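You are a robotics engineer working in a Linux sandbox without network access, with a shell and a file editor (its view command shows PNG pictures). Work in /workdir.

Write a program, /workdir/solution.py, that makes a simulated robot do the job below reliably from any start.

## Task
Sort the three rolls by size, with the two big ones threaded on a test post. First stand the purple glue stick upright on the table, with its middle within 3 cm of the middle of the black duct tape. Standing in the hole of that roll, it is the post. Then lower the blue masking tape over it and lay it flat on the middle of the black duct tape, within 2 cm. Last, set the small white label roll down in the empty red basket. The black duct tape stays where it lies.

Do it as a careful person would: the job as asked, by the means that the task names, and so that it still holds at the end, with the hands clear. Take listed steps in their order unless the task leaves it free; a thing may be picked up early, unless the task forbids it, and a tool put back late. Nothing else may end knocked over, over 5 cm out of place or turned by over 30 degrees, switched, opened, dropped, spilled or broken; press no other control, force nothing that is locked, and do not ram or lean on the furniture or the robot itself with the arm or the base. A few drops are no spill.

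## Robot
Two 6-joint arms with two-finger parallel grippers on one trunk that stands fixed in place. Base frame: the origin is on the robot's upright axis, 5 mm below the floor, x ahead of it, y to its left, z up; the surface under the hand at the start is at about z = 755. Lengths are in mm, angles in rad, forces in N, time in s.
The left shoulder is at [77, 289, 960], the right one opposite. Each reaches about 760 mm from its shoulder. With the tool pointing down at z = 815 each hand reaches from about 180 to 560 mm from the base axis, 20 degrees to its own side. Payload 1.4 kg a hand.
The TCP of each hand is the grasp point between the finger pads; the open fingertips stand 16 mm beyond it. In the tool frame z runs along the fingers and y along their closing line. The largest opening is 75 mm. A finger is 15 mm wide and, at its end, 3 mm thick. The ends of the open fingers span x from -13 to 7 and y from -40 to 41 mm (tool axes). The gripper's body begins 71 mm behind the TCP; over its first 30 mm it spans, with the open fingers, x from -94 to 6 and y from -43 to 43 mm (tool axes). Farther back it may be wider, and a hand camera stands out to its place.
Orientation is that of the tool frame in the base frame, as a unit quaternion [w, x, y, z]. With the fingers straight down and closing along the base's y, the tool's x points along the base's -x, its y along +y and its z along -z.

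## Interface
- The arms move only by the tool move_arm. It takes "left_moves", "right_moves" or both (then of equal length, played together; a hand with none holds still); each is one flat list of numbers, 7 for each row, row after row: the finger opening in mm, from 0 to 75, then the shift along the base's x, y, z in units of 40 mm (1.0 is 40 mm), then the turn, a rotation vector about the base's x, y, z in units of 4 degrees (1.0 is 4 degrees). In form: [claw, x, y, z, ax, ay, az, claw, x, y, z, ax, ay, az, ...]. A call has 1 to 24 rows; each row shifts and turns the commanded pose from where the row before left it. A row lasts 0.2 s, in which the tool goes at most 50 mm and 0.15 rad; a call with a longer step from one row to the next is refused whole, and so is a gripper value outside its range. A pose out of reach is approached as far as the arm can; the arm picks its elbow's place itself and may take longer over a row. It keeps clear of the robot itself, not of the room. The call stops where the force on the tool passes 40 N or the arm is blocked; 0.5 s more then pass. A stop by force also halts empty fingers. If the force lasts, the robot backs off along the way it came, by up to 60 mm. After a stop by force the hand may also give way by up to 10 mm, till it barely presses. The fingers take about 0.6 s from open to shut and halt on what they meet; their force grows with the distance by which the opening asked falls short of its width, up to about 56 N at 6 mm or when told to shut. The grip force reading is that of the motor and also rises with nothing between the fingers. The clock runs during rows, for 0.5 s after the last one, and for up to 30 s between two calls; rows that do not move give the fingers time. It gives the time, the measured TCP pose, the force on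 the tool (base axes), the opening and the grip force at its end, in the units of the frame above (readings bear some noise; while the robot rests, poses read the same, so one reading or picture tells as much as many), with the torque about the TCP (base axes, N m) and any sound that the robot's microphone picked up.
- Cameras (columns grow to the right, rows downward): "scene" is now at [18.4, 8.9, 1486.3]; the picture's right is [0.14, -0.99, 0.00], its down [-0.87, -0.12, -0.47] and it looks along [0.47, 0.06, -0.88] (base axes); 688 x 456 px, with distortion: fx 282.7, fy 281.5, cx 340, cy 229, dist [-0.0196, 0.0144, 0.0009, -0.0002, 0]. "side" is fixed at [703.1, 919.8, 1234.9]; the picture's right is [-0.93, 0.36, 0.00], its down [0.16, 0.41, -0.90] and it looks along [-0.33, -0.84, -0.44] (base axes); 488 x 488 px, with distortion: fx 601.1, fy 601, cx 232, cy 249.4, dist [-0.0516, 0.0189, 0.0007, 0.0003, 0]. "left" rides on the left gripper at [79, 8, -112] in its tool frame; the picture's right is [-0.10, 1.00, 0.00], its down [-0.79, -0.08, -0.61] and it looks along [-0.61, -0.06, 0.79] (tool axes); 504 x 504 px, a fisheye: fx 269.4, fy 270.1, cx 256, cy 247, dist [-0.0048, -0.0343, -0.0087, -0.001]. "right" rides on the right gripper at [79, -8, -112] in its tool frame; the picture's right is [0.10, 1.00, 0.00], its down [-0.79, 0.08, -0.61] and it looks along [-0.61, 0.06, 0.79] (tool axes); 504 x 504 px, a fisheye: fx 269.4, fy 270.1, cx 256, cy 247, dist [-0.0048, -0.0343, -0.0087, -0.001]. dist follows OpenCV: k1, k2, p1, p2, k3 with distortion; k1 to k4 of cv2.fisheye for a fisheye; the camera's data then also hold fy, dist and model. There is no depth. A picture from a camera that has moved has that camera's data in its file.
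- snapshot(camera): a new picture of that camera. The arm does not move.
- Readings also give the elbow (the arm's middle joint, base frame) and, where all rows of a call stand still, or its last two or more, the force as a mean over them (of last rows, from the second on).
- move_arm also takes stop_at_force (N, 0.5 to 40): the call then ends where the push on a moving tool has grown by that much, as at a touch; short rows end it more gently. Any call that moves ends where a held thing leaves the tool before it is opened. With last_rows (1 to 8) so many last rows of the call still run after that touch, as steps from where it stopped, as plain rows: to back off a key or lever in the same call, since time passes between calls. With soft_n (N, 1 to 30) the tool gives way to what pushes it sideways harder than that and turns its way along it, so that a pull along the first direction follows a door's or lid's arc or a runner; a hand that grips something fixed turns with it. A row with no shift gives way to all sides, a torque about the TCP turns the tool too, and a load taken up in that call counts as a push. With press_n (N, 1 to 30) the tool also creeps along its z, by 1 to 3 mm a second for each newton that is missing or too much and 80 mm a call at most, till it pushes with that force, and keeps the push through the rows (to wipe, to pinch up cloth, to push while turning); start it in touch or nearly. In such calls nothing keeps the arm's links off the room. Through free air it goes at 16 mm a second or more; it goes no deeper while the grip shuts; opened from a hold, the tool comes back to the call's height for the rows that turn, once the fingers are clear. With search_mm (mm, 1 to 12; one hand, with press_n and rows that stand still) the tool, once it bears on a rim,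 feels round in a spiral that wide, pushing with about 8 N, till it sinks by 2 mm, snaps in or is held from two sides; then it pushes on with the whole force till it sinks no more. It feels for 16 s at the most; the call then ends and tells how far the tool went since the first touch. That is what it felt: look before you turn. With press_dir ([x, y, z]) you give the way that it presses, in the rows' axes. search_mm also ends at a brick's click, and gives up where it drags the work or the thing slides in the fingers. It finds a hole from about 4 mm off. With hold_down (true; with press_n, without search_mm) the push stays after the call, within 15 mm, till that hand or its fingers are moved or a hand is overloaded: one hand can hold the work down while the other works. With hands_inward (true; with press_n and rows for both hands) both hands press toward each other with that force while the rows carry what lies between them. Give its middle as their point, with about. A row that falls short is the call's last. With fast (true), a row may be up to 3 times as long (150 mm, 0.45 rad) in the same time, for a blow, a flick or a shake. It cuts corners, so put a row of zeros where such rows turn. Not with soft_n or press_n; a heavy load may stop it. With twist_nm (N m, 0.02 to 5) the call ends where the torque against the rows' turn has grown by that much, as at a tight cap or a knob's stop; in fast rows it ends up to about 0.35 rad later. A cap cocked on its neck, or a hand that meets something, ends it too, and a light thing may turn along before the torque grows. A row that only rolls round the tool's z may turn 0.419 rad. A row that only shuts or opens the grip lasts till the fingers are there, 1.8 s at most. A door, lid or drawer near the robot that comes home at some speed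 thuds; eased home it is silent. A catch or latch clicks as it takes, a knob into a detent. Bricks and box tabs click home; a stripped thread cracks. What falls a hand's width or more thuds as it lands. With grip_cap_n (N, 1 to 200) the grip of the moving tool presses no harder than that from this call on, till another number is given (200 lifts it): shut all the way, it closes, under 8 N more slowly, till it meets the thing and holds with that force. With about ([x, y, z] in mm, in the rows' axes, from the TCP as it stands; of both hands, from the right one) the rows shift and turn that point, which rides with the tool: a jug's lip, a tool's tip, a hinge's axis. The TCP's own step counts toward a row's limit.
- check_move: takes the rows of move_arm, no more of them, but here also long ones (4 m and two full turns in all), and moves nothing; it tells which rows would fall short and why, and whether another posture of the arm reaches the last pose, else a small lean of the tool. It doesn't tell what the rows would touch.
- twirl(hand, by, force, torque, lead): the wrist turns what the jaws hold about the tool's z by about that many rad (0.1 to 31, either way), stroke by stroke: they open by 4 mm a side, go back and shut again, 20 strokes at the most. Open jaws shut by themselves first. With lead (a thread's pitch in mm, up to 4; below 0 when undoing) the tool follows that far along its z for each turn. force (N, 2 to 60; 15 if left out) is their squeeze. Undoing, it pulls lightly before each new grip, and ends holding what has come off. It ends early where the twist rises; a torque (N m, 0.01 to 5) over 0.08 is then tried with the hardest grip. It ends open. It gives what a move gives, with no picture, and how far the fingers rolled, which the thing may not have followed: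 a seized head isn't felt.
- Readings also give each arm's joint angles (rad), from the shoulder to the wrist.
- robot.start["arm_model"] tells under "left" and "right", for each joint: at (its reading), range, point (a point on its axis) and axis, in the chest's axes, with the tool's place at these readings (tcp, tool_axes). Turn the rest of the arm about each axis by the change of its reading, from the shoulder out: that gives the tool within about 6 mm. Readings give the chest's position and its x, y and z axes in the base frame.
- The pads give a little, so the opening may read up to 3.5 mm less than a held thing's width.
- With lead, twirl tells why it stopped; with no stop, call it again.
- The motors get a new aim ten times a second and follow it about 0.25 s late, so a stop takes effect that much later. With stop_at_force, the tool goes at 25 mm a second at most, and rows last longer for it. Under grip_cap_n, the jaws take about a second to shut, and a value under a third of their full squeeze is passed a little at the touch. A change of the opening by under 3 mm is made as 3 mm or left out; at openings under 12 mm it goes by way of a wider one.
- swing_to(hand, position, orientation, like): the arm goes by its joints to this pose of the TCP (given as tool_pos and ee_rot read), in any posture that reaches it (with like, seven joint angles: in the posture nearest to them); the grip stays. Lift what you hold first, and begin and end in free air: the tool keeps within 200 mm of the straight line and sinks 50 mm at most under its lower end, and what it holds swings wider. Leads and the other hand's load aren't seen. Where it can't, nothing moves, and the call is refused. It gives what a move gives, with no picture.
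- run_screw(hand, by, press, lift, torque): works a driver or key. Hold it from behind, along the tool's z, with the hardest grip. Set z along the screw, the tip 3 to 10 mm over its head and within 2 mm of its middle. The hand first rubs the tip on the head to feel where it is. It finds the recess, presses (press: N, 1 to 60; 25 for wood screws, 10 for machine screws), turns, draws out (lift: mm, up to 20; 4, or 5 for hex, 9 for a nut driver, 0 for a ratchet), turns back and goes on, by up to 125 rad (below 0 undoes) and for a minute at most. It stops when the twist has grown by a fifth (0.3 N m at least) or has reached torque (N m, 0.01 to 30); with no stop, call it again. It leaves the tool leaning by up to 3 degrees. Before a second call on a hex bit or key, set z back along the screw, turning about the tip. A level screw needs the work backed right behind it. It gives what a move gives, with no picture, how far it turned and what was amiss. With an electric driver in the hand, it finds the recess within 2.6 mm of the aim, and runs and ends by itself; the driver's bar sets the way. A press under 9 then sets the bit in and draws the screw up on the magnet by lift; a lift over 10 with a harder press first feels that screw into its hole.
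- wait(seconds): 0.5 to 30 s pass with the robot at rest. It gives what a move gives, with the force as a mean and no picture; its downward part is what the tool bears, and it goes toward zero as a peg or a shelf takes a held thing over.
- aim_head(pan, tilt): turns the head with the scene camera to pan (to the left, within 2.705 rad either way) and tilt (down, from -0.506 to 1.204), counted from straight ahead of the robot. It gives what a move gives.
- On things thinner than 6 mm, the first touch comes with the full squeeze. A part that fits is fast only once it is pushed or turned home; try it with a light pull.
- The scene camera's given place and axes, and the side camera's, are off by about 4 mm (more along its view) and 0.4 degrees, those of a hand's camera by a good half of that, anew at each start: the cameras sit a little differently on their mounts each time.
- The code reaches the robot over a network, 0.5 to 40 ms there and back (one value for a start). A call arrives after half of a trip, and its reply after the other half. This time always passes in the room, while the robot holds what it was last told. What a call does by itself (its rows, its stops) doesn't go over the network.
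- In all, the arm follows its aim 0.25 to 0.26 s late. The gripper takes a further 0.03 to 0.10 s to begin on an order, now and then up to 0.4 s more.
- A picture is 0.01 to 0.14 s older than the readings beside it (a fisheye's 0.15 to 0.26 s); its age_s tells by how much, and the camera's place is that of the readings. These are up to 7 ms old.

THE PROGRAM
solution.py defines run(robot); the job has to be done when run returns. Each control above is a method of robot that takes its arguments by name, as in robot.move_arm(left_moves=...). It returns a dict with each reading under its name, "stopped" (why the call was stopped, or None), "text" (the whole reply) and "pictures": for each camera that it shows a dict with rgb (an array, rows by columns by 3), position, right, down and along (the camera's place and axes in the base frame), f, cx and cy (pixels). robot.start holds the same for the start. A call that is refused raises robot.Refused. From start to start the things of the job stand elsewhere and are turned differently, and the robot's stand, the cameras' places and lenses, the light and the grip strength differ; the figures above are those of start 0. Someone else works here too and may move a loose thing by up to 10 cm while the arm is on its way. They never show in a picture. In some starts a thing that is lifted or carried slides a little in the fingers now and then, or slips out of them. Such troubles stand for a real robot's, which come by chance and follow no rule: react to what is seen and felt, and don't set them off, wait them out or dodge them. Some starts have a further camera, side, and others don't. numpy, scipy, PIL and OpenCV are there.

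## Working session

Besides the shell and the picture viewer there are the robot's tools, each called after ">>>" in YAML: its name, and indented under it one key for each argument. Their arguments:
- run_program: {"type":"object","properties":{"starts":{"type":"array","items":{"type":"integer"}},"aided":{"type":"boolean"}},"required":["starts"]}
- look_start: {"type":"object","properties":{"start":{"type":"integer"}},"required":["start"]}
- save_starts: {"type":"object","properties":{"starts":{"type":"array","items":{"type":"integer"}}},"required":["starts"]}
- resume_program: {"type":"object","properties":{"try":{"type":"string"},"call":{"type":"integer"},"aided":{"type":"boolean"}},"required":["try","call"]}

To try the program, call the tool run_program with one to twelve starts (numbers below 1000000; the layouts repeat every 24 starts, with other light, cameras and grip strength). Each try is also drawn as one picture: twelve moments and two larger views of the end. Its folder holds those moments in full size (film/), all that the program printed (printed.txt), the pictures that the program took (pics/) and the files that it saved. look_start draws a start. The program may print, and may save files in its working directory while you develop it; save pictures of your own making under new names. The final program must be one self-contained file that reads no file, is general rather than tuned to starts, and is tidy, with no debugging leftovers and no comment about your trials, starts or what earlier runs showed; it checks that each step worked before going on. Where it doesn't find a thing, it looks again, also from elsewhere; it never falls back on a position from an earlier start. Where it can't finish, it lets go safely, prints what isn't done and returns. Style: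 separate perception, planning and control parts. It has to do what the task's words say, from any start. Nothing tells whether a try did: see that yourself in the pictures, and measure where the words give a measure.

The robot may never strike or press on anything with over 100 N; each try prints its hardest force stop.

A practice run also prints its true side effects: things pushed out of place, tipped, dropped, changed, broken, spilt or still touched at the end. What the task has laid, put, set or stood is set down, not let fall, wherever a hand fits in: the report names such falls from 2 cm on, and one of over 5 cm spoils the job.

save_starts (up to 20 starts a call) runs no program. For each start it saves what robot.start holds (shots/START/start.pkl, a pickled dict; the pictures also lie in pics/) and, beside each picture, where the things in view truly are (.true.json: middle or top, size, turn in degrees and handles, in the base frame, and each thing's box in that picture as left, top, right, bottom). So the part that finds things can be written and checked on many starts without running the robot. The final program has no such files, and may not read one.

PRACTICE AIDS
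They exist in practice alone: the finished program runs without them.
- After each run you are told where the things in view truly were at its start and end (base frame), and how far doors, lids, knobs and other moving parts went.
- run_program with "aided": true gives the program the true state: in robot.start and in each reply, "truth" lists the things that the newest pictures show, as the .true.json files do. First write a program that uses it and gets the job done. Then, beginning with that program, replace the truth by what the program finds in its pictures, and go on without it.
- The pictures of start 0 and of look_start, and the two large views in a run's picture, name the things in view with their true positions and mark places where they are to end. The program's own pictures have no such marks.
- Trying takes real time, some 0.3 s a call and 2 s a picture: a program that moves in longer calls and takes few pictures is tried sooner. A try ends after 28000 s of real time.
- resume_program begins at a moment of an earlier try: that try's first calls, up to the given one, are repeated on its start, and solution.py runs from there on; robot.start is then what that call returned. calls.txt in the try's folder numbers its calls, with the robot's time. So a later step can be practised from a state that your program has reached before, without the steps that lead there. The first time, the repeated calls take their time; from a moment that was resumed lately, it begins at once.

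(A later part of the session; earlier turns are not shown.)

```bash
cd /workdir/dev && ls && wc -l src/* && cat src/00_head.py src/10_perception.py
```

```text
a.png
b.png
bk.py
build.sh
c.png
cal.py
col.py
ed.py
exp_base.py
fing.py
fr.py
geo.py
held.py
kin.py
logs.py
moved.py
refind.py
sol.py
src
sumr.py
t1.py
t2.py
t3.py
t4.py
t5.py
t6.py
t7.py
tr.sh
track.py
util.py
viz.py
  421 src/00_head.py
  211 src/10_perception.py
  197 src/20_world.py
  210 src/30_planning.py
  130 src/40_control.py
  223 src/50_job.py
   65 src/90_dev.py
 1457 total
"""Stand the glue stick in the duct tape, thread the masking tape on it, put the label roll in the basket.

The file has five parts: models, perception, planning, control and the job itself.
Lengths are in mm and angles in rad; poses are in the base frame unless a name says otherwise.
"""
from dataclasses import dataclass, field, replace
from itertools import chain, product

import cv2
import numpy as np
from scipy.linalg import block_diag
from scipy.spatial.transform import Rotation

# ======================================================================================
# Models: poses, and the shapes of the things and of the hand
# ======================================================================================

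DEG = np.pi / 180
AHEAD, LEFT, UP = np.eye(3)
FINGERS_DOWN = np.diag([-1.0, 1.0, -1.0])


def unit(v):
    v = np.asarray(v, float)
    return v / np.maximum(np.linalg.norm(v, axis=-1, keepdims=True), 1e-9)


def length(v):
    return float(np.linalg.norm(v))


def turn(vector):
    """The rotation matrix of each rotation vector."""
    return Rotation.from_rotvec(np.reshape(vector, (-1, 3))).as_matrix().reshape(np.shape(vector) + (3,))


def turn_vector(matrix):
    return Rotation.from_matrix(matrix).as_rotvec()


def angle_between(a, b):
    return float(np.arctan2(length(np.cross(a, b)), np.dot(a, b)))


def square_to(a):
    """Some unit vector at right angles to a."""
    return unit(np.cross(a, np.eye(3)[np.argmin(np.abs(a))]))


def turn_onto(a, b):
    """The smallest rotation that takes direction a to direction b."""
    pivot = np.cross(a, b)
    return turn(angle_between(a, b) * (unit(pivot) if length(pivot) > 1e-6 else square_to(a)))


def heading(angle):
    """Level unit vector(s) at the given angle(s) from the base's x."""
    angle = np.asarray(angle, float)
    return np.stack([np.cos(angle), np.sin(angle), np.zeros_like(angle)], -1)


def around(count):
    return np.arange(count) * 2 * np.pi / count


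def ramp(value, low, high):
    return np.clip((value - low) / (high - low), 0, 1)


@dataclass(frozen=True, eq=False)
class Pose:
    """A position with an orientation, or an array of them."""
    p: np.ndarray
    R: np.ndarray = field(default_factory=lambda: np.eye(3))

    @staticmethod
    def along(position, axis):
        """The pose with its z along axis and its y level."""
        level = unit(np.cross(UP, axis)) if length(axis[:2]) > 1e-6 else LEFT
        return Pose(np.asarray(position, float), np.column_stack([np.cross(level, axis), level, axis]))

    @staticmethod
    def chain(parts):
        return Pose(np.vstack([part.p.reshape(-1, 3) for part in parts]),
                    np.vstack([part.R.reshape(-1, 3, 3) for part in parts]))

    @property
    def axis(self):
        return self.R[..., 2]

    @property
    def tilt(self):
        return angle_between(self.axis, UP)

    def __len__(self):
        return len(self.p)

    def __getitem__(self, index):
        return Pose(self.p[index], self.R[index])

    def __matmul__(self, other):
        return Pose(self.p + (self.R @ other.p[..., None])[..., 0], self.R @ other.R)

    def inverse(self):
        return Pose(-self.p @ self.R, self.R.T)

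    def to_base(self, points):
        origin = self.p if self.p.ndim == 1 else self.p[..., None, :]
        return np.asarray(points) @ np.swapaxes(self.R, -1, -2) + origin

    def to_local(self, points):
        return (np.asarray(points) - self.p) @ self.R

    def shifted(self, shift):
        p = self.p + shift
        return Pose(p, np.broadcast_to(self.R, p.shape + (3,)).copy())

    def turned(self, rotation, centre):
        return Pose(centre + rotation @ (self.p - centre), rotation @ self.R)

    def offset_from(self, other):
        """How far it is from the other, seen from above, and by what angle it is turned against it."""
        cosine = (np.einsum("...ij,...ij", self.R, other.R) - 1) / 2
        return np.linalg.norm((self.p - other.p)[..., :2], axis=-1), np.arccos(np.clip(cosine, -1, 1))

    def line_to(self, other, spacing):
        """Poses along the straight way to the other, both ends included."""
        twist = turn_vector(other.R @ self.R.T)
        count = int(max(length(other.p - self.p), 250 * length(twist)) / spacing) + 2
        share = np.linspace(0, 1, count)[:, None]
        return Pose(self.p + share * (other.p - self.p), turn(share * twist) @ self.R)


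# Colour channels of a picture. An edge of a model names the one that falls across it.
BLUE, PURPLE, RED, BLACK, PALE, LIGHT = range(6)


class Outline:
    """Points on the edges of a model, each with the step to the next one and the way outward."""

    def __init__(self, plain, faint=()):
        """Takes strokes of (channel, points along an edge, outward direction); faint ones often don't show."""
        strokes = [(c, p, np.broadcast_to(o, p.shape)) for c, p, o in (*plain, *faint)]
        counts = [len(p) - 1 for _, p, _ in strokes]
        self.points = np.vstack([(p[1:] + p[:-1]) / 2 for _, p, _ in strokes])
        self.steps = np.vstack([p[1:] - p[:-1] for _, p, _ in strokes])
        self.outward = unit(np.vstack([o[1:] + o[:-1] for _, _, o in strokes]))
        self.channels = np.repeat([c for c, _, _ in strokes], counts)
        self.worth = np.repeat([1] * len(plain) + [0.35] * len(faint), counts)


def line(start, end, spacing):
    start, end = np.asarray(start, float), np.asarray(end, float)
    return np.linspace(start, end, int(length(end - start) / spacing) + 2)


def box_distance(*excess):
    """Signed distance to a box, from how far a point lies beyond each pair of its faces."""
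    excess = np.stack(excess, -1)
    return np.linalg.norm(np.maximum(excess, 0), axis=-1) + np.minimum(excess.max(-1), 0)


def box_points(low, high, spacing):
    """Points spread over the faces of a box."""
    points = np.array(list(product(*(line([a], [b], spacing)[:, 0] for a, b in zip(low, high)))))
    return points[((points == low) | (points == high)).any(1)]


@dataclass(frozen=True, eq=False)
class Cylinder:
    """A roll or the stick, about its own z axis, with the origin in its middle."""
    name: str
    radius: float
    bore: float
    height: float
    bands: tuple = ()      # (channel, from, to): coloured stretches of its side, counted from its foot
    circles: tuple = ()    # (channel, radius, +1 if the channel falls outward else -1) on its end faces
    postures: tuple = ()   # (tilt in degrees, height of its lowest point): ways in which it may rest
    fillet: float = 0.0    # radius of its rounded edges
    gloss: tuple = (0, 0)  # up to this height its side mirrors the table, when seen at less than this angle

    @property
    def size(self):
        return np.hypot(self.radius, self.height / 2)

    @property
    def reversible(self):
        return len(self.bands) == 1

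    @property
    def patch(self):
        """Channel, radius and place along its axis of its most telling patch of colour."""
        channel, low, high = self.bands[-1]
        return channel, self.radius + 3, (low + high - self.height) / 2

    def orientations(self, tilt):
        count = 1 if tilt == 0 else 8
        bearings = around(count) / (2 if tilt == 90 and self.reversible else 1)
        return turn(tilt * DEG * heading(bearings))

    def depth(self, axis):
        """How far its lowest point lies under its middle."""
        return abs(axis[2]) * self.height / 2 + length(axis[:2]) * self.radius

    def distance(self, points):
        """Signed distance from points in its own frame."""
        r = np.hypot(points[..., 0], points[..., 1])
        across = np.maximum(r - self.radius, self.bore - r) if self.bore else r - self.radius
        return box_distance(across, np.abs(points[..., 2]) - self.height / 2)

    def surface(self):
        """Points spread over its sides, in its own frame."""
        levels = line([-self.height / 2], [self.height / 2], 26)[:, 0]
        return np.vstack([r * heading(around(int(r * 0.35) + 3)) + z * UP
                          for r in (self.radius, self.bore) if r for z in levels])

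    def outline(self, eye, spacing):
        """The edges that show from eye, in its own frame."""
        facing, away = np.arctan2(eye[1], eye[0]), length(eye[:2])
        graze = np.arccos(self.radius / max(away, self.radius))
        mirrored = self.gloss[0] if away - self.radius < self.gloss[1] * length(eye) else 0

        def arc(radius, start, end):
            return heading(facing + line([start], [end], spacing / radius)[:, 0])

        plain, faint = [], []
        for channel, low, high in self.bands:
            strokes = plain if high == self.height > self.gloss[0] else faint
            low, high = max(low, mirrored) - self.height / 2, high - self.height / 2
            for level, side in ((low, -1), (high, 1)):
                is_end = side * level >= self.height / 2
                faces_eye = is_end and side * (eye[2] - level) > 0
                out = arc(self.radius, *((graze, 2 * np.pi - graze) if faces_eye else (-graze, graze)))
                points, slope = self.radius * out + level * UP, out * is_end + side * UP
                grazed = unit(out * abs(eye[2] - level) + side * np.abs(self.radius - out @ eye)[:, None] * UP)
                points += is_end * self.fillet * (grazed - slope)
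                (plain if faces_eye else strokes).append((channel, points, slope))
            if graze > 0:
                for out in heading([facing - graze, facing + graze]):
                    strokes.append((channel, self.radius * out + line(low * UP, high * UP, spacing), out))
        if (abs(eye[2]) - self.height / 2) * self.radius > 1.6 * spacing * away:
            for channel, radius, sense in self.circles:
                out = arc(radius, -graze, graze) if radius == self.radius else arc(radius, -np.pi, np.pi)
                points = radius * out + np.sign(eye[2]) * self.height / 2 * UP
                (faint if radius == self.radius else plain).append((channel, points, sense * out))
        return Outline(plain, faint)


class Basket:
    """A box with round corners, sloping walls and a lip, with the origin in its middle."""
    name = "basket"
    height, floor, size = 110.0, 4.0, 250.0
    core = np.array([141.0, 102.0])     # half the distance between the centres of its corners
    foot, lip = 25.0, 55.0              # how far it reaches beyond them, below and above
    patch = RED, 170.0, 0.0
    postures = ((0, 0),)

    def orientations(self, tilt):
        return turn(around(8)[:, None] / 2 * UP)

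    def depth(self, axis):
        return self.height / 2

    def beyond_floor(self, points):
        """How far points lie outside the edge of its floor, seen from above."""
        return box_distance(*(np.abs(points[..., k]) - self.core[k] for k in (0, 1))) - self.foot

    def distance(self, points):
        out, z = self.beyond_floor(points), points[..., 2] + self.height / 2
        handle = 10 * (np.abs(points[..., 1]) < 75)
        floor = box_distance(out, z - self.floor)
        wall = box_distance(np.abs(out - 0.15 * z + 2) - 3, z - self.height)
        lip = box_distance(np.abs(out - 23) - 9, np.maximum(z - self.height - handle, 92 - z))
        return np.minimum(floor, np.minimum(wall, lip))

    def outline(self, eye, spacing):
        """The foot of each wall that faces eye, and the lip of each other one."""
        strokes = []
        for out in heading(around(4)):
            half = abs(self.core @ out[:2])
            reach = np.cross(UP, out) * (abs(self.core[::-1] @ out[:2]) + 10)
            foot = (half + self.foot) * out - self.height / 2 * UP
            lip = (half + self.lip) * out + (self.height / 2 - 4) * UP
            faces_eye = np.cross(lip - foot, eye - foot) @ np.cross(UP, out) > 0
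            middle, slope = (foot, out - UP) if faces_eye else (lip, out + UP)
            strokes.append((RED, line(middle - reach, middle + reach, spacing), slope))
        return Outline(strokes)


STICK = Cylinder("glue stick", 12.2, 0, 97, bands=((PURPLE, 0, 24), (PALE, 24, 58.5), (PURPLE, 58.5, 97)),
                 postures=((0, 0), (90, 0), (45, 0), (90, 40)), fillet=1.3, gloss=(18, 0.5))
MASKING = Cylinder("masking tape", 56, 38, 25, bands=((BLUE, 0, 25),), circles=((BLUE, 41, -1),),
                   postures=((0, 0), (0, 48), (30, 10), (90, 0)))
DUCT = Cylinder("duct tape", 57.5, 38, 48, bands=((BLACK, 0, 48),), circles=((PALE, 57.5, 1), (BLACK, 41, -1)),
                postures=((0, 0),), gloss=(48, 0.33))
LABEL = Cylinder("label roll", 34, 12, 56, bands=((PALE, 0, 56),), circles=((LIGHT, 34, 1), (LIGHT, 13, -1)),
                 postures=((0, 0), (90, 0)))
BASKET = Basket()
THINGS = BASKET, MASKING, DUCT, LABEL, STICK


@dataclass(frozen=True, eq=False)
class Body:
    """A shape at a pose."""
    shape: object
    pose: Pose

    @property
    def foot(self):
        """Height of its lowest point."""
        return self.pose.p[2] - self.shape.depth(self.pose.axis)

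    @property
    def top(self):
        return 2 * self.pose.p[2] - self.foot

    def distance(self, points):
        return self.shape.distance(self.pose.to_local(points))

    def carried(self, tool):
        """Where a body given in the tool frame is."""
        return Body(self.shape, tool @ self.pose)


@dataclass(frozen=True)
class Hand:
    """The gripper at an opening, in the tool frame."""
    opening: float
    SECTIONS = ((15, -4, 3), (0, -17, 5.5), (-13, -29, 8), (-28, -42, 14), (-44, -57, 21), (-56, -90, 24))
    BACK = 6.5      # a section of a finger: its z, the x of its slanted edge, its thickness; BACK is its other x

    def finger(self, side, sections):
        return np.array([(x, side * (self.opening / 2 + out), z) for z, front, thickness in sections
                         for x in line([front], [self.BACK], 20)[:, 0] for out in (0, thickness)])

    def parts(self):
        """Points on each of its convex parts, the camera last."""
        fingers = [self.finger(side, sections) for side in (1, -1)
                   for sections in (self.SECTIONS[:3], self.SECTIONS[2:5], self.SECTIONS[4:])]
        palm = box_points((-94, -43, -90), (6, 43, -66), 26)
        motor = np.vstack([31 * heading(around(8)) + (-44, 0, z) for z in range(-115, -250, -40)])
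        stalk = line((-10, 0, -108), (70, 0, -115), 12)
        return [*fingers, palm, motor, stalk, box_points((69, -22, -137), (103, 22, -103), 24)]

    def surface(self):
        return np.unique(np.vstack(self.parts()), axis=0)

    def outline(self, eye, spacing):
        """The edges of the fingers as the hand's own camera sees them."""
< truncated lines 390-394 >
...self.opening / 2, 0)) * mirror, out * mirror)
                        for mirror in np.array([(1, 1, 1), (1, -1, 1)]) for start, end, out in edges])


ARM_FOOT = Cylinder("foot of an arm", 55, 0, 150)
PLATE = np.array([(-100.0, -480.0, 797.0), (165.0, 480.0, 859.0)])     # corners of the plate that bears the arms


class Kinematics:
    """One arm's links and joint ranges, and how its hand truly leans against its readings."""
    SHOULDER_OUT, SHOULDER_HEIGHT, UPPER_ARM, FOREARM, WRIST_LINK = 20.0, 960.0, 264.0, 252.2, 74.0
    FOREARM_KINK = 0.24
    WRIST = np.array([-44.0, 0.0, -166.3])      # in the tool frame
    # bearing, upper arm from upright, elbow bend, wrist pitch, sideways tilt, roll
    LOWEST = np.array([-1.8, -1.0, 0.25, -1.536, -1.3, -2.059])
    HIGHEST = np.array([1.8, 2.0, 2.72, 1.536, 1.3, 2.059])

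    def __init__(self, foot):
        self.foot = foot * (1, 1, 0)
        self.lean = np.zeros(3)     # a rotation vector in axes that swing round with the arm
        self.lean_doubt = 5 * DEG

    def swing(self, position):
        out = position - self.foot
        return turn(np.arctan2(out[..., 1:2], out[..., :1]) * UP)

    def leaned(self, tool, sense=1):
        """The true pose for a pose as read, or with sense -1 the other way round."""
        return Pose(tool.p, turn(self.swing(tool.p) @ self.lean * sense) @ tool.R)

    def learn_lean(self, tool, twist, doubt):
        """Take in the twist that would make the table look level; return the rotation adopted."""
        share = self.lean_doubt ** 2 / (self.lean_doubt ** 2 + doubt ** 2)
        self.lean = self.lean + share * twist @ self.swing(tool.p)
        self.lean_doubt = np.hypot(np.sqrt(share) * doubt, 0.8 * DEG)
        return turn(share * twist)

    def joints(self, tool):
        tool = self.leaned(tool, -1)
        wrist = tool.p + tool.R @ self.WRIST
        out = wrist - self.foot
        R = np.swapaxes(self.swing(wrist), -1, -2) @ tool.R
        pitch = np.arctan2(R[..., 0, 2], -R[..., 2, 2])
        ahead = np.cos(pitch)[..., None] * R[..., 0, :] + np.sin(pitch)[..., None] * R[..., 2, :]
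        reach = np.hypot(out[..., 0], out[..., 1]) - self.SHOULDER_OUT - self.WRIST_LINK * np.sin(pitch)
        rise = out[..., 2] - self.SHOULDER_HEIGHT + self.WRIST_LINK * np.cos(pitch)
        a, b = self.UPPER_ARM, self.FOREARM
        bend = np.arccos(np.clip((reach ** 2 + rise ** 2 - a * a - b * b) / (2 * a * b), -1, 1))
        upper = np.arctan2(reach, rise) - np.arctan2(b * np.sin(bend), a + b * np.cos(bend))
        return np.stack([np.arctan2(out[..., 1], out[..., 0]), upper, bend,
                         np.pi - self.FOREARM_KINK - pitch - upper - bend,
                         np.arcsin(R[..., 1, 2].clip(-1, 1)), np.arctan2(-ahead[..., 1], -ahead[..., 0])], -1)

    def tool(self, joints):
        bearing, upper, bend, wrist_pitch, tilt, roll = np.moveaxis(joints, -1, 0)[..., None]
        pitch = np.pi - self.FOREARM_KINK - wrist_pitch - upper - bend
        wrist = np.array([self.SHOULDER_OUT, 0, self.SHOULDER_HEIGHT])
        for link, angle in (self.UPPER_ARM, upper), (self.FOREARM, upper + bend), (self.WRIST_LINK, np.pi - pitch):
            wrist = wrist + link * (np.sin(angle) * AHEAD + np.cos(angle) * UP)
        R = turn(-pitch * LEFT) @ turn(tilt * AHEAD) @ turn(roll * UP) @ FINGERS_DOWN
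        return self.leaned(Pose(self.foot, turn(bearing * UP)) @ Pose(wrist - R @ self.WRIST, R))

    def slack(self, tool):
        """How far the joint nearest to an end of its range is from it."""
        joints = self.joints(tool)
        return np.minimum(joints - self.LOWEST, self.HIGHEST - joints).min(-1)


# ======================================================================================
# Perception: fit the outlines of the models to pictures
# ======================================================================================

class Lens:
    """Maps between directions in a camera's frame and pixels."""

    def __init__(self, data):
        self.focus = np.array([data["f"], data.get("fy", data["f"])], float)
        self.centre = np.array([data["cx"], data["cy"]], float)
        self.fisheye = data.get("model") == "fisheye"
        self.dist = np.asarray(data.get("dist", np.zeros(5)), float)
        self.widest = (58 if self.fisheye else 62) * DEG

    def project(self, points):
        across = np.maximum(np.hypot(points[..., 0], points[..., 1]), 1e-9)
        angle = np.minimum(np.arctan2(across, points[..., 2]), 75 * DEG)
        if self.fisheye:
            radius = angle * np.polyval(np.r_[self.dist[::-1], 1], angle ** 2)
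            return points[..., :2] * (radius / across)[..., None] * self.focus + self.centre
        k1, k2, p1, p2, k3 = self.dist
        x, y = (points[..., k] * np.tan(angle) / across for k in (0, 1))
        r2 = x * x + y * y
        gain = np.polyval([k3, k2, k1, 1], r2)
        flat = np.stack([x * gain + 2 * p1 * x * y + p2 * (r2 + 2 * x * x),
                         y * gain + 2 * p2 * x * y + p1 * (r2 + 2 * y * y)], -1)
        return flat * self.focus + self.centre


def colour_channels(rgb):
    """The channels BLUE to LIGHT, scaled so that a clear edge is a step of about 1."""
    r, g, b = cv2.split(cv2.GaussianBlur(rgb, (0, 0), 0.8) + 4)
    reddish, bluish = np.log(r / g), np.log(b / g)
    red = ramp(reddish, 0.3, 0.7) * (bluish < 0.2)
    blue = ramp(np.minimum(bluish, -1.5 * reddish), 0.08, 0.28)
    return [blue,
            ramp(np.minimum(bluish, 2 * reddish), 0.08, 0.28),
            cv2.morphologyEx(red, cv2.MORPH_CLOSE, np.ones((7, 7), np.uint8)),
            -np.log(np.maximum(1.5 * r + 0.5 * g - b, 0.5 * g)) / 0.5 - 4 * blue,
            np.log(b) / 0.4,
            np.log(r + g) / 0.4]


def sample(image, pixels):
    """Values of an image at a two-dimensional array of pixels."""
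    return cv2.remap(image, pixels.astype(np.float32), None, cv2.INTER_LINEAR,
                     borderMode=cv2.BORDER_REPLICATE)


class Picture:
    """A picture, the pose of its camera and how far each pixel sees before the robot is in the way."""

    def __init__(self, data, close=False):
        self.close = close      # taken by a hand: good for heights, but less sure of which way is up
        self.lens = Lens(data)
        axes = np.array([data["right"], data["down"], data["along"]], float).T
        self.eye = Pose(np.array(data["position"], float), Rotation.from_matrix(axes).as_matrix())
        self.rgb = cv2.GaussianBlur(np.asarray(data["rgb"], np.float32), (0, 0), 0.6)
        self.channels = colour_channels(self.rgb)
        rim = self.lens.project(np.array([np.sin(self.lens.widest), 0, np.cos(self.lens.widest)]))
        rows, columns = np.indices(self.rgb.shape[:2])
        off_centre = np.hypot(columns - self.lens.centre[0], rows - self.lens.centre[1])
        self.sight = np.where(off_centre < length(rim - self.lens.centre), np.inf, 0)

    def project(self, points):
        return self.lens.project(self.eye.to_local(points))

    def scale(self, point):
        """Pixels per mm at a point."""
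        return self.lens.focus[0] / length(point - self.eye.p)

    def block(self, points):
        """Mark what lies behind the convex body around these points as not seen."""
        if unit(self.eye.to_local(points))[:, 2].max() < np.cos(self.lens.widest):
            return
        hull = cv2.convexHull(np.round(self.project(points)).astype(np.int32))
        mask = cv2.fillConvexPoly(np.zeros(self.sight.shape, np.uint8), hull, 1)
        mask = cv2.polylines(mask, [hull], True, 1, 3) > 0
        self.sight[mask] = np.minimum(self.sight[mask], np.linalg.norm(points - self.eye.p, axis=1).max())

    def block_plate(self):
        ends = line(PLATE[0, 1:2], PLATE[1, 1:2], 40)[:, 0]
        for strip in zip(ends, ends[1:]):
            self.block(np.array(list(product(PLATE[:, 0], strip, PLATE[:, 2]))))

    def shows(self, points, pixels=None):
        """Whether the view reaches as far as the points, at their own pixels or at the given ones."""
        pixels = self.project(points) if pixels is None else pixels
        rows, columns = self.sight.shape
        u, v = np.round(pixels[..., 0]).astype(int), np.round(pixels[..., 1]).astype(int)
        sight = self.sight[v.clip(0, rows - 1), u.clip(0, columns - 1)]
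        return ((u > 2) & (v > 2) & (u < columns - 3) & (v < rows - 3)
                & (sight > np.linalg.norm(points - self.eye.p, axis=-1)))

    def find_patches(self, channel, radius, height, count):
        """Points at a height around which a disc is higher in the channel than its surroundings."""
        cell = max(radius / 8, 3.0)
        grid = np.stack(np.meshgrid(np.arange(150, 900, cell), np.arange(-750, 750, cell), [height]), -1)[:, :, 0]
        pixels = self.project(grid)
        shown = self.shows(grid, pixels).astype(np.float32)
        if shown.sum() < 20:
            return []
        values = sample(self.channels[channel], pixels)
        usual = 0 if channel in (BLUE, PURPLE, RED) else np.median(values[shown > 0])
        values = np.clip(values - usual, -0.3, 1.5) * shown
        half = int(1.4 * radius / cell)
        away = np.hypot(*np.mgrid[-half:half + 1, -half:half + 1]) * cell / radius
        disc, surroundings = away < 1, (away > 1.1) & (away < 1.4)
        contrast = cv2.filter2D(values, -1, disc / disc.sum() - surroundings / surroundings.sum(),
                                borderType=cv2.BORDER_CONSTANT)
        points, least = [], max(0.06, 0.3 * contrast.max())
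        while len(points) < count and contrast.max() > least:
            points.append(grid.reshape(-1, 3)[contrast.argmax()])
            contrast[np.linalg.norm(grid - points[-1], axis=-1) < 1.5 * radius] = 0
        return points

    def find_edges(self, points, normals, channels, reach):
        """Along each normal, the offset of the nearest clear fall of its channel, and how clear it is."""
        steps = int(2 * reach) + 1
        offsets = np.arange(-steps - 4, steps + 5) / 2
        probes = self.project(points)[:, None] + offsets[None, :, None] * normals[:, None]
        profile = np.empty(probes.shape[:2], np.float32)
        for channel in np.unique(channels):
            profile[channels == channel] = sample(self.channels[channel], probes[channels == channel])
        fall = profile[:, :-8] - profile[:, 8:]
        backlit = self.close & (channels == PALE)       # from low down, a bright wall may be behind it
        fall = np.clip(np.maximum(fall, -0.7 * fall * backlit[:, None]), 0, 1)
        sideways = normals[:, None, ::-1] * [1, -1]
        colour = sum(sample(self.rgb, probes + k * sideways) for k in (-1, 0, 1))
        sharp = np.linalg.norm(colour[:, 2:-6] - colour[:, 6:-2], axis=-1)
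        offsets = offsets[4:-4]
        nearness = 1 / (1 + (offsets / reach) ** 2)
        peak = np.zeros_like(sharp, bool)
        peak[:, 1:-1] = (sharp[:, 1:-1] >= sharp[:, :-2]) & (sharp[:, 1:-1] > sharp[:, 2:])
        merit = peak * fall * np.sqrt(sharp) * nearness * self.shows(points[:, None], probes[:, 4:-4])
        each, best = np.arange(len(points)), merit.argmax(1).clip(1, len(offsets) - 2)
        before, at, after = (sharp[each, best + k] for k in (-1, 0, 1))
        between = np.clip((after - before) / np.maximum(2 * (2 * at - before - after), 1e-6), -0.5, 0.5)
        return offsets[best] + between / 2, fall[each, best] * (merit[each, best] > 0)


@dataclass(frozen=True, eq=False)
class Fit:
    """How well a body explains a picture."""
    body: Body
    matched: float        # length in pixels of its outline that lies on edges
    shown: float          # length in pixels of its outline that is not hidden
    whole: float
    spread: np.ndarray    # covariance of its shift and its turn

    @property
    def quality(self):
        return self.matched / max(self.shown, 1)

    @property
    def share(self):
        return self.shown / max(self.whole, 1)

    @property
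    def merit(self):
        return self.matched - 0.5 * (self.shown - self.matched)


def unhidden(points, eye, bodies):
    """Which points show from eye past the bodies."""
    clear = np.ones(len(points), bool)
    rays = unit(eye - points)
    for body in bodies:
        size = body.shape.size
        nearest = np.einsum("ij,ij->i", body.pose.p - points, rays)
        close = np.linalg.norm(points + nearest[:, None] * rays - body.pose.p, axis=1) < size
        if close.any():
            reach = np.clip(nearest[close, None] + np.linspace(-size, size, 25), 3, length(eye - points[0]))
            probes = points[close, None] + reach[..., None] * rays[close, None]
            clear[close] &= body.distance(probes).min(1) > 0.5
    return clear


def fit_outline(picture, guess, shift_doubt, turn_doubt, reach, others=(), axes=np.eye(3)):
    """Move a guessed body until its outline lies on the picture's edges.

    The doubts say how far off the guess may be, along and about each of the axes. Edges are first sought
    within reach (mm), then ever more narrowly. The other bodies may hide parts of it.
    """
    prior = block_diag(*(axes / np.square(doubt) @ axes.T for doubt in (shift_doubt, turn_doubt)))
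    shape, pose = guess.shape, guess.pose
    scale = picture.scale(pose.p)
    for width in [*np.geomspace(np.clip(reach * scale, 3, 30), 2, 6), 2, 2]:
        outline = shape.outline(pose.to_local(picture.eye.p), 3 / scale)
        points = pose.to_base(outline.points)
        pixels = picture.project(points)
        slopes = np.stack([picture.project(points + d) - pixels for d in np.eye(3) / 10], -1) * 10
        steps = np.einsum("nij,nj->ni", slopes, outline.steps @ pose.R.T)
        normals = unit(steps[:, ::-1] * [1, -1])
        normals *= np.sign(np.einsum("ni,nij,nj->n", normals, slopes, outline.outward @ pose.R.T))[:, None]
        spans = np.linalg.norm(steps, axis=1)
        shown = spans * (picture.shows(points, pixels) & unhidden(points, picture.eye.p, others))
        misses, clarity = picture.find_edges(points, normals, outline.channels, width)
        pulls = np.einsum("ni,nij->nj", normals, slopes)
        pulls = np.hstack([pulls, np.cross(points - pose.p, pulls)])
        moved = np.r_[pose.p - guess.pose.p, turn_vector(pose.R @ guess.pose.R.T)]
        step = np.zeros(6)
        for tolerance in (width, width / 2, width / 3, width / 3):
            weights = shown / 3 * ramp(clarity, 0.1, 0.6) / (1 + ((misses - pulls @ step) / tolerance) ** 2) ** 2
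            firmness = pulls.T @ (weights[:, None] * pulls) + prior * (width / 2) ** 2
            step = np.linalg.solve(firmness, pulls.T @ (weights * misses) - prior @ moved * (width / 2) ** 2)
        pose = Pose(pose.p + step[:3], turn(step[3:]) @ pose.R)
    matched = shown * ((clarity > 0.2) & (np.abs(misses - pulls @ step) < 1.2))
    return Fit(Body(shape, pose), *([matched, shown, spans] @ outline.worth), np.linalg.inv(firmness))
```

```bash
cd /workdir/dev && cat src/20_world.py src/30_planning.py
```

```text
def at_rest(body):
    """The body with the slight tilt of its fit taken out, and a roll's axis pointing up."""
    position, R = body.pose.p, body.pose.R
    if body.shape is BASKET:
        return Body(BASKET, Pose(position, turn_onto(R[:, 2], UP) @ R))
    axis = -R[:, 2] if body.shape.reversible and R[2, 2] < 0 else R[:, 2]
    if angle_between(axis, UP) < (14 if body.shape is STICK else 9) * DEG:
        axis = UP
    return Body(body.shape, Pose.along(position, axis))


def is_upright(body):
    return at_rest(body).pose.tilt < 1e-3


def refit(picture, guess, others, reach=15.0):
    """Fit a thing that rests somewhere near the guess."""
    if guess.shape is BASKET and picture.close:
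        doubts = (3, 3, 1.5), 0.4 * DEG
    elif guess.pose.tilt > 1e-3:
        doubts = (20, 20, 10 if picture.close else 5), 15 * DEG
    elif picture.close:
        doubts = (20, 20, 10), (3 * DEG, 3 * DEG, 5 * DEG)
    else:
        doubts = (40, 40, 2), (0.5 * DEG, 0.5 * DEG, 20 * DEG)
    return fit_outline(picture, guess, *doubts, reach, others)


def search_near(picture, expected, others):
    """Batches of fits, begun ever farther from where a thing is expected."""
    yield [refit(picture, expected, others, reach) for reach in (6, 18)]
    for distance in 16, 32:
        yield [refit(picture, Body(expected.shape, expected.pose.shifted(nudge)), others, 12)
               for nudge in distance * heading(around(distance // 3))]


def search(picture, shape, table, others):
    """Batches of fits of a shape anywhere in the picture, the likelier postures first."""
    channel, radius, offset = shape.patch
    patches = picture.find_patches(channel, radius, table + shape.height / 2, 3)
    for tilt, foot in shape.postures:
        fits = []
        orientations = shape.orientations(tilt)
        nudges = [0 * UP, *(0.7 * radius * heading(around(5)))] if len(orientations) == 1 else [0 * UP]
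        for patch, nudge, R in product(patches, nudges, orientations):
            ray, axis = patch + nudge - picture.eye.p, R[:, 2]
            drop = table + foot + shape.depth(axis) + offset * axis[2] - picture.eye.p[2]
            if drop < -20 and ray[2] < -0.4 * length(ray):
                guess = Body(shape, Pose(picture.eye.p + ray * drop / ray[2] - offset * axis, R))
                fits.append(refit(picture, guess, others, reach=max(12, radius / 2.5)))
        fits.sort(key=lambda fit: -fit.merit)
        yield [refit(picture, at_rest(fit.body), others) for fit in fits[:2]]


def is_sure(fit):
    return fit.quality > (0.72 if fit.body.shape is STICK else 0.8) and fit.share > 0.3


def is_borne(body, table, others):
    """Whether a body could rest so: square on the table, or against another one."""
    if abs(body.foot - table) < 28 and (is_upright(body) or abs(body.pose.axis[2]) < 0.25):
        return True
    if body.shape in (BASKET, DUCT):
        return False
    points = body.pose.to_base(body.shape.surface())
    return any(other.distance(points).min() < 12 for other in others)


def is_near(body, expected, distance):
    return (expected is not None and is_upright(body) == is_upright(expected)
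            and length((body.pose.p - expected.pose.p) * (1, 1, 0.6)) < distance)


def credit(fit, expected):
    """Above zero for a fit that is to be believed. Surprises take better evidence, most so for colourless rolls."""
    upright, colourless = is_upright(fit.body), fit.body.shape in (DUCT, LABEL)
    if is_near(fit.body, expected, 38):
        needed = 0.45 + 3 * max(0.2 - fit.share, 0)
    else:
        needed = (0.65 if colourless else 0.5) + max(0.5 - fit.share, 0) * (2 if colourless else 1)
    return fit.quality - needed - (0 if upright else 0.1)


def locate(picture, shape, expected, table, others, anywhere):
    """The best fit of a thing near where it is expected or, if so told, anywhere; None if none is credible."""
    fits = []
    for batch in chain(search_near(picture, expected, others) if expected else [],
                       search(picture, shape, table, others) if anywhere else []):
        fits += [fit for fit in batch if credit(fit, expected) > 0 and is_borne(fit.body, table, others)]
        fits.sort(key=lambda fit: -credit(fit, expected))
        unmoved = fits and is_near(fits[0].body, expected, 7 if picture.close else 20)
        if fits and is_sure(fits[0]) or unmoved and shape in (STICK, LABEL):
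            break
    return fits[0] if fits else None


def share_in_view(picture, body, others):
    points = body.pose.to_base(body.shape.outline(body.pose.to_local(picture.eye.p), 8).points)
    return np.mean(picture.shows(points) & unhidden(points, picture.eye.p, others))


def covers(upper, lower):
    """Whether a ring lies so close over another that the edges of the lower one can't be trusted."""
    return upper.shape is MASKING and upper.pose.offset_from(lower.pose)[0] < 35 and abs(upper.foot - lower.top) < 25


def fit_held(picture, load, tool, others):
    """Fit a held thing, which may have slid or swung between the fingers; None if it doesn't show."""
    held = load.carried(tool)
    if share_in_view(picture, held, others) < 0.6:
        return None
    fits = []
    for swing, slide in product((0, 20, -20, 45, -45), (0, 15)):
        pose = held.pose.turned(turn(swing * DEG * tool.R[:, 1]), tool.p).shifted(-slide * UP)
        doubts = (6, 1, 6), np.array([1, 6, 1]) * DEG
        fits.append(fit_outline(picture, Body(load.shape, pose), *doubts, 8, others, tool.R))
        if is_sure(fits[-1]):
            break
    fits.append(fit_outline(picture, held, 0.3, 0.3 * DEG, 1, others))
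    best = max(fits, key=lambda fit: (fit.quality - 0.3 + 0.08 * (fit is fits[-1])) * fit.share)
    return best if best.quality > 0.45 and best.share > 0.4 else None


def measure_lean(fits):
    """The twist that would stand the upright things in the fits straight, and its doubt."""
    total, weight = np.zeros(3), 1e-6
    for fit in fits:
        if is_upright(fit.body) and is_sure(fit) and fit.body.shape is not BASKET:
            floor = (2.5 if fit.body.shape is STICK else 0.4) * DEG
            trust = 1 / (2 * (fit.spread[3, 3] + fit.spread[4, 4]) + floor ** 2)
            total, weight = total + trust * np.cross(fit.body.pose.axis, UP), weight + trust
    return total / weight, weight ** -0.5


class World:
    """Where the table and the things are, as the camera that looked last sees them."""

    def __init__(self):
        self.table = 755.0      # its rough height, until a hand's camera measures it
        self.things = {}
        self.basket = None      # as the head saw it last; a hand sees too little of it to track it alone
        self.camera = None

    def without(self, shape):
        return [body for body in self.things.values() if body.shape is not shape]

    def expected(self, shape, picture):
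        """Where to look for a thing first. The head can't tell heights, so for it things stand on their ground."""
        body = self.basket if shape is BASKET else self.things.get(shape)
        if body and is_upright(body) and (shape is BASKET or not picture.close):
            for rise in (self.table + foot - body.foot for tilt, foot in shape.postures if tilt == 0):
                if abs(rise) < 24:
                    return Body(shape, body.pose.shifted(rise * UP))
        return body

    def find(self, picture, wanted, sought, held):
        """Fits of the things that the picture shows, and the shapes that are gone from their places."""
        fits, gone = {}, set()
        for shape in sorted(THINGS, key=lambda shape: shape is DUCT):
            if any(body.shape is shape for body in held):
                continue
            expected = self.expected(shape, picture)
            others = [fits[b.shape].body if b.shape in fits else b for b in self.without(shape)] + list(held)
            if shape is DUCT and expected and any(covers(other, expected) for other in others):
                continue
            in_view = expected is not None and share_in_view(picture, expected, others) > 0.55
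            if shape not in wanted and not (in_view and shape is not BASKET and picture.scale(expected.pose.p) > 0.7):
                continue
            fit = locate(picture, shape, expected, self.table, others, shape in sought)
            if fit:
                fits[shape] = fit
            elif in_view:
                gone.add(shape)
        return fits, gone

    def update(self, camera, fits, handled=None):
        """Take in new fits. Cameras disagree a little, so unseen things follow their nearest seen neighbour."""
        seen = {shape: at_rest(fit.body) for shape, fit in fits.items()}
        on_table = [s for s, body in seen.items() if abs(body.foot - self.table) < 30 and s is not BASKET]
        rise = 0.0
        if on_table and camera != "scene":
            weights = [1 / (fits[s].spread[2, 2] + 0.5) ** 2 for s in on_table] + [0.01]
            rise = np.average([seen[s].foot - self.table for s in on_table] + [0], weights=weights)
        anchors = [self.things[shape] for shape in (MASKING, DUCT, LABEL, STICK) if shape in seen
                   and is_near(seen[shape], self.things.get(shape), 38) and (camera != self.camera or shape is not handled)]
        for shape, body in self.things.items():
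            shift = rise * UP
            anchor = min(anchors, key=lambda other: length(other.pose.p - body.pose.p) - other.shape.radius, default=None)
            if anchor and body.distance(anchor.pose.p) < 140:
                shift = shift + (seen[anchor.shape].pose.p - anchor.pose.p) * (1, 1, 0)
            self.things[shape] = Body(shape, body.pose.shifted(shift))
        self.things.update(seen)
        if camera == "scene":
            self.basket = seen.get(BASKET, self.basket)
        self.table, self.camera = self.table + rise, camera


# ======================================================================================
# Planning: grasps, places and the ways between them
# ======================================================================================

class Setback(Exception):
    """A step did not go as planned; the job looks again and goes on from what it finds."""


@dataclass(frozen=True)
class Grasp:
    """A way to hold a thing, with the fingers closing square to its axis."""
    pitch: float            # degrees by which the fingers slant against its axis
    level: float            # height of the pads over its foot
    wall: int = 0           # +1 or -1 to hold a ring by the wall on one side, 0 to span the whole thing
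    cost: float = 0.0
    pad: tuple = (-3.0, 0.0, 4.0)

    def tool(self, shape):
        """The tool's pose in the thing's frame."""
        R = turn(-self.pitch * DEG * LEFT) @ FINGERS_DOWN
        point = self.wall * (shape.radius + shape.bore) / 2 * LEFT + (self.level - shape.height / 2) * UP
        return Pose(point - R @ self.pad, R)


@dataclass(frozen=True)
class Handling:
    """How the fingers deal with a thing."""
    width: float            # of what lies between them
    opening: float          # to take it
    release: float          # opening to let it go
    squeeze: float          # N
    precision: float        # how well they must be lined up before they go down around it
    grasps: tuple


FINGERTIP = (0.0, 0.0, 9.0)
HANDLING = {
    STICK: Handling(24, 60, 48, 25, 3.0, (
        *(Grasp(pitch, 70, cost=abs(pitch - 15) / 60) for pitch in (0, 10, 20, 30, 40)),
        *(Grasp(pitch, 72, cost=1, pad=FINGERTIP) for pitch in (-50, -42, -20, 50, 60, 70)))),
    MASKING: Handling(19, 46, 31, 56, 3.5, tuple(
        Grasp(pitch, 18.5, wall, cost=abs(pitch - 15) / 40) for pitch in (-15, 0, 10, 20, 30, 40)
        for wall in (1, -1))),
    LABEL: Handling(68, 75, 75, 35, 1.6, (
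        *(Grasp(pitch, level, cost=abs(pitch - 15) / 100 + (level - 34) / 25)
          for pitch in (0, 10, 20, 28, 36, 44) for level in (34, 44)),
        *(Grasp(pitch, 34, cost=1) for pitch in (-45, -35, 55, 65)))),
}
SPINS = Pose(np.zeros((24, 3)), turn(around(24)[:, None] * UP))
VIEW_RISE = 75.0        # the hand first looks at a thing from this far above its grasp


@dataclass(frozen=True, eq=False)
class Goal:
    """Where a thing may be stood."""
    spots: np.ndarray       # places for the middle of its foot
    costs: np.ndarray
    rise: float             # it comes straight down on them from this high


def room(world, ignored, points):
    """For each row of points, its least distance to each obstacle but the table: an array of obstacles by rows."""
    posts = [Body(ARM_FOOT, Pose(np.array([60, y, 930.0]))) for y in (300, -300)]
    bodies = world.without(ignored) + posts
    gaps = np.full((len(bodies) + 1, *points.shape[:2]), 50.0, np.float32)
    for gap, body in zip(gaps, bodies):
        near = points[..., 2] < body.top + 40
        for k in 0, 1:
            near &= np.abs(points[..., k] - body.pose.p[k]) < body.shape.size + 40
        gap[near] = body.distance(points[near])
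    near = points[..., 0] < PLATE[1, 0] + 40
    gaps[-1][near] = box_distance(*np.maximum(PLATE[0] - points[near], points[near] - PLATE[1]).T)
    return gaps.min(-1)


def crowding(gaps):
    """The cost of coming this near to things."""
    return (3 * np.maximum(1 - gaps / 32, 0) ** 2).sum(0)


def stance_costs(kinematics, world, shape, tools, opening, rise):
    """The cost of each tool pose and of the way straight up from it; infinite where it can't be taken."""
    ways = tools[:, None].shifted(line(0 * UP, rise * UP, 22))
    slack = kinematics.slack(ways).min(1)
    costs = np.where(slack > 1.5 * DEG, 1.5 * np.maximum(1 - slack / (16 * DEG), 0) ** 2, np.inf)
    costs += 0.2 * (kinematics.joints(tools)[:, 4:] ** 2) @ (2, 0.3)
    hand = Hand(opening).surface()
    heights = tools.to_base(hand)[..., 2] - world.table
    costs[heights.min(1) < -3] = np.inf
    fine = np.flatnonzero(np.isfinite(costs))
    if len(fine):
        points = ways[fine].to_base(hand[hand[:, 2] <= 0]).reshape(len(fine), -1, 3)
        gaps = np.vstack([room(world, shape, points), heights[fine][:, hand[:, 2] < -30].min(1)])
        costs[fine] += np.where(gaps.min(0) > 2, crowding(gaps), np.inf)
    return costs


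def cheapest(tools, costs, previous):
    """The tool pose that costs least, with its cost; it keeps to a previous choice unless another is much better."""
    if previous is not None:
        distance, angle = tools.offset_from(previous)
        change = distance / 4 + angle / (5 * DEG)
        costs = costs + np.minimum(3 * (change - change.min()), 2)
    return tools[costs.argmin()], costs.min()


def plan_pick(kinematics, world, shape, grasp, previous=None):
    pose = world.things[shape].pose
    ends = [pose] + [Pose.along(pose.p, -pose.axis)] * bool(shape.reversible and pose.tilt > 60 * DEG)
    tools = Pose.chain([end @ SPINS @ grasp.tool(shape) for end in ends])
    costs = stance_costs(kinematics, world, shape, tools, HANDLING[shape].opening, VIEW_RISE)
    slant = np.abs(tools.R[:, 2, 1])
    costs[(slant > 0.2) | (tools.axis[:, 2] > -0.5)] = np.inf
    return cheapest(tools, costs + 5 * slant, previous)


def plan_place(kinematics, world, load, goal, previous=None):
    shape = load.shape
    stood = SPINS.shifted(shape.height / 2 * UP) @ load.pose.inverse()
    tools = Pose.chain([stood.shifted(spot) for spot in goal.spots])
    costs = stance_costs(kinematics, world, shape, tools, HANDLING[shape].release, goal.rise)
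    return cheapest(tools, costs + np.repeat(goal.costs, len(SPINS)), previous)


def plan_transfer(arms, world, shape, goal):
    """The arm and the grasp that suit both where a thing is and its goal; None if there are none."""
    picks = [(grasp.cost + plan_pick(arm.kinematics, world, shape, grasp)[1], arm, grasp)
             for arm, grasp in product(arms, HANDLING[shape].grasps)]
    best, least = None, np.inf
    for cost, arm, grasp in sorted(picks, key=lambda pick: pick[0]):
        if cost < least:
            cost += plan_place(arm.kinematics, world, Body(shape, grasp.tool(shape).inverse()), goal)[1]
            if cost < least:
                best, least = (arm, grasp), cost
    return best


def plan_lift(world, load, tool, rise):
    """The way up with a thing just taken; it is first drawn out from under anything that overhangs it."""
    points = load.pose.to_base(load.shape.surface())
    draws = [0 * UP, *(reach * out for reach in (25, 50, 80) for out in heading(around(8)))]
    ways = [tool.shifted(np.vstack([np.linspace(0 * UP, draw + 8 * UP, 6),
                                    np.linspace(draw + 8 * UP, draw + 120 * UP, 12)])) for draw in draws]
    gaps = room(world, load.shape, np.stack([way.to_base(points).reshape(-1, 3) for way in ways]))
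    costs = np.maximum(10 - gaps, 0).sum(0) + np.linalg.norm(draws, axis=1) / 12
    way = ways[costs.argmin()]
    return way[way.p[:, 2] < tool.p[2] + rise + 5]


def plan_way(kinematics, world, start, end, opening, load):
    """The way between two poses: straight up, round by the joints clear of everything, and straight down."""
    points = Hand(opening).surface()
    if load:
        points = np.vstack([points, load.pose.to_base(load.shape.surface())])
    least_slack = min(kinematics.slack(start), kinematics.slack(end), DEG) - 1e-3
    best, least = None, np.inf
    for up, down, arch in sorted(product((0, 30, 60, 95, 135), (0, 30, 70), (0, 40, 90, 150)), key=sum):
        detour = (up + down + 1.2 * arch) / 600
        if detour > least:
            continue
        first, last = start.shifted(up * UP), end.shifted(down * UP)
        if min(kinematics.slack(first), kinematics.slack(last)) < least_slack:
            continue
        share = np.linspace(0, 1, len(first.line_to(last, 12)) + arch // 6)[:, None]
        joints = (1 - share) * kinematics.joints(first) + share * kinematics.joints(last)
        joints[:, 1:2] -= np.sin(np.pi * share) * arch / 420
        sweep = kinematics.tool(joints)
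        swept = sweep.to_base(points).reshape(1, -1, 3)
        gaps = np.vstack([room(world, load and load.shape, swept), [swept[..., 2].min() - world.table]])
        way = Pose.chain([start.line_to(first, 12), sweep, last.line_to(end, 12)])
        scrape = -room(world, load and load.shape, way.to_base(points).reshape(1, -1, 3)).min()
        cost = detour + crowding(gaps)[0] + max(scrape, 0)
        if cost < least:
            best, least = way, cost
    return best


def post_goal(world):
    """For the stick: on the table in the middle of the duct tape."""
    middle = world.things[DUCT].pose.p
    return Goal(np.array([middle - DUCT.height / 2 * UP]), np.zeros(1), DUCT.height + 28)


def stack_goal(world):
    """For the masking tape: on the duct tape, or a little aside to leave the inner finger room at the post."""
    duct, post = world.things[DUCT].pose.p, world.things[STICK].pose.p
    aside = (post - duct) * (0.4, 0.4, 0) + np.vstack([0 * UP, 5 * heading(around(8))])
    costs = (np.linalg.norm(aside, axis=1) / 14) ** 2
    return Goal(duct + DUCT.height / 2 * UP + aside, costs, STICK.height - DUCT.height + 28)


def basket_goal(world):
    """For the label roll: on the basket's floor, away from its walls."""
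    reach = BASKET.core + BASKET.foot - LABEL.radius - 16
    spots = np.array([(x * reach[0], y * reach[1], BASKET.floor - BASKET.height / 2)
                      for x in (-1, -0.85, -0.45, 0, 0.45, 0.85, 1) for y in (-1, -0.8, 0, 0.8, 1)])
    costs = crowding(-BASKET.beyond_floor(spots)[None] - LABEL.radius)
    return Goal(world.things[BASKET].pose.to_base(spots), costs, BASKET.height + 32)


def free_goal(world, shape):
    """For a thing that is in the way or has to be taken anew: a free place on the table in front of the robot."""
    spots = np.array(list(product(range(280, 480, 45), range(-240, 241, 60), [world.table])))
    gaps = room(world, shape, spots[:, None] + line(10 * UP, 100 * UP, 30)
                .repeat(12, 0) + np.tile(shape.size * heading(around(12)), (5, 1)))
    inside = world.things[BASKET].shape.beyond_floor(world.things[BASKET].pose.to_local(spots)) < 0
    costs = crowding(gaps - 12) + np.linalg.norm(spots[:, :2] - (360, 0), axis=1) / 300
    return Goal(spots, np.where(inside | (gaps.min(0) < 15), np.inf, costs), 60)
```

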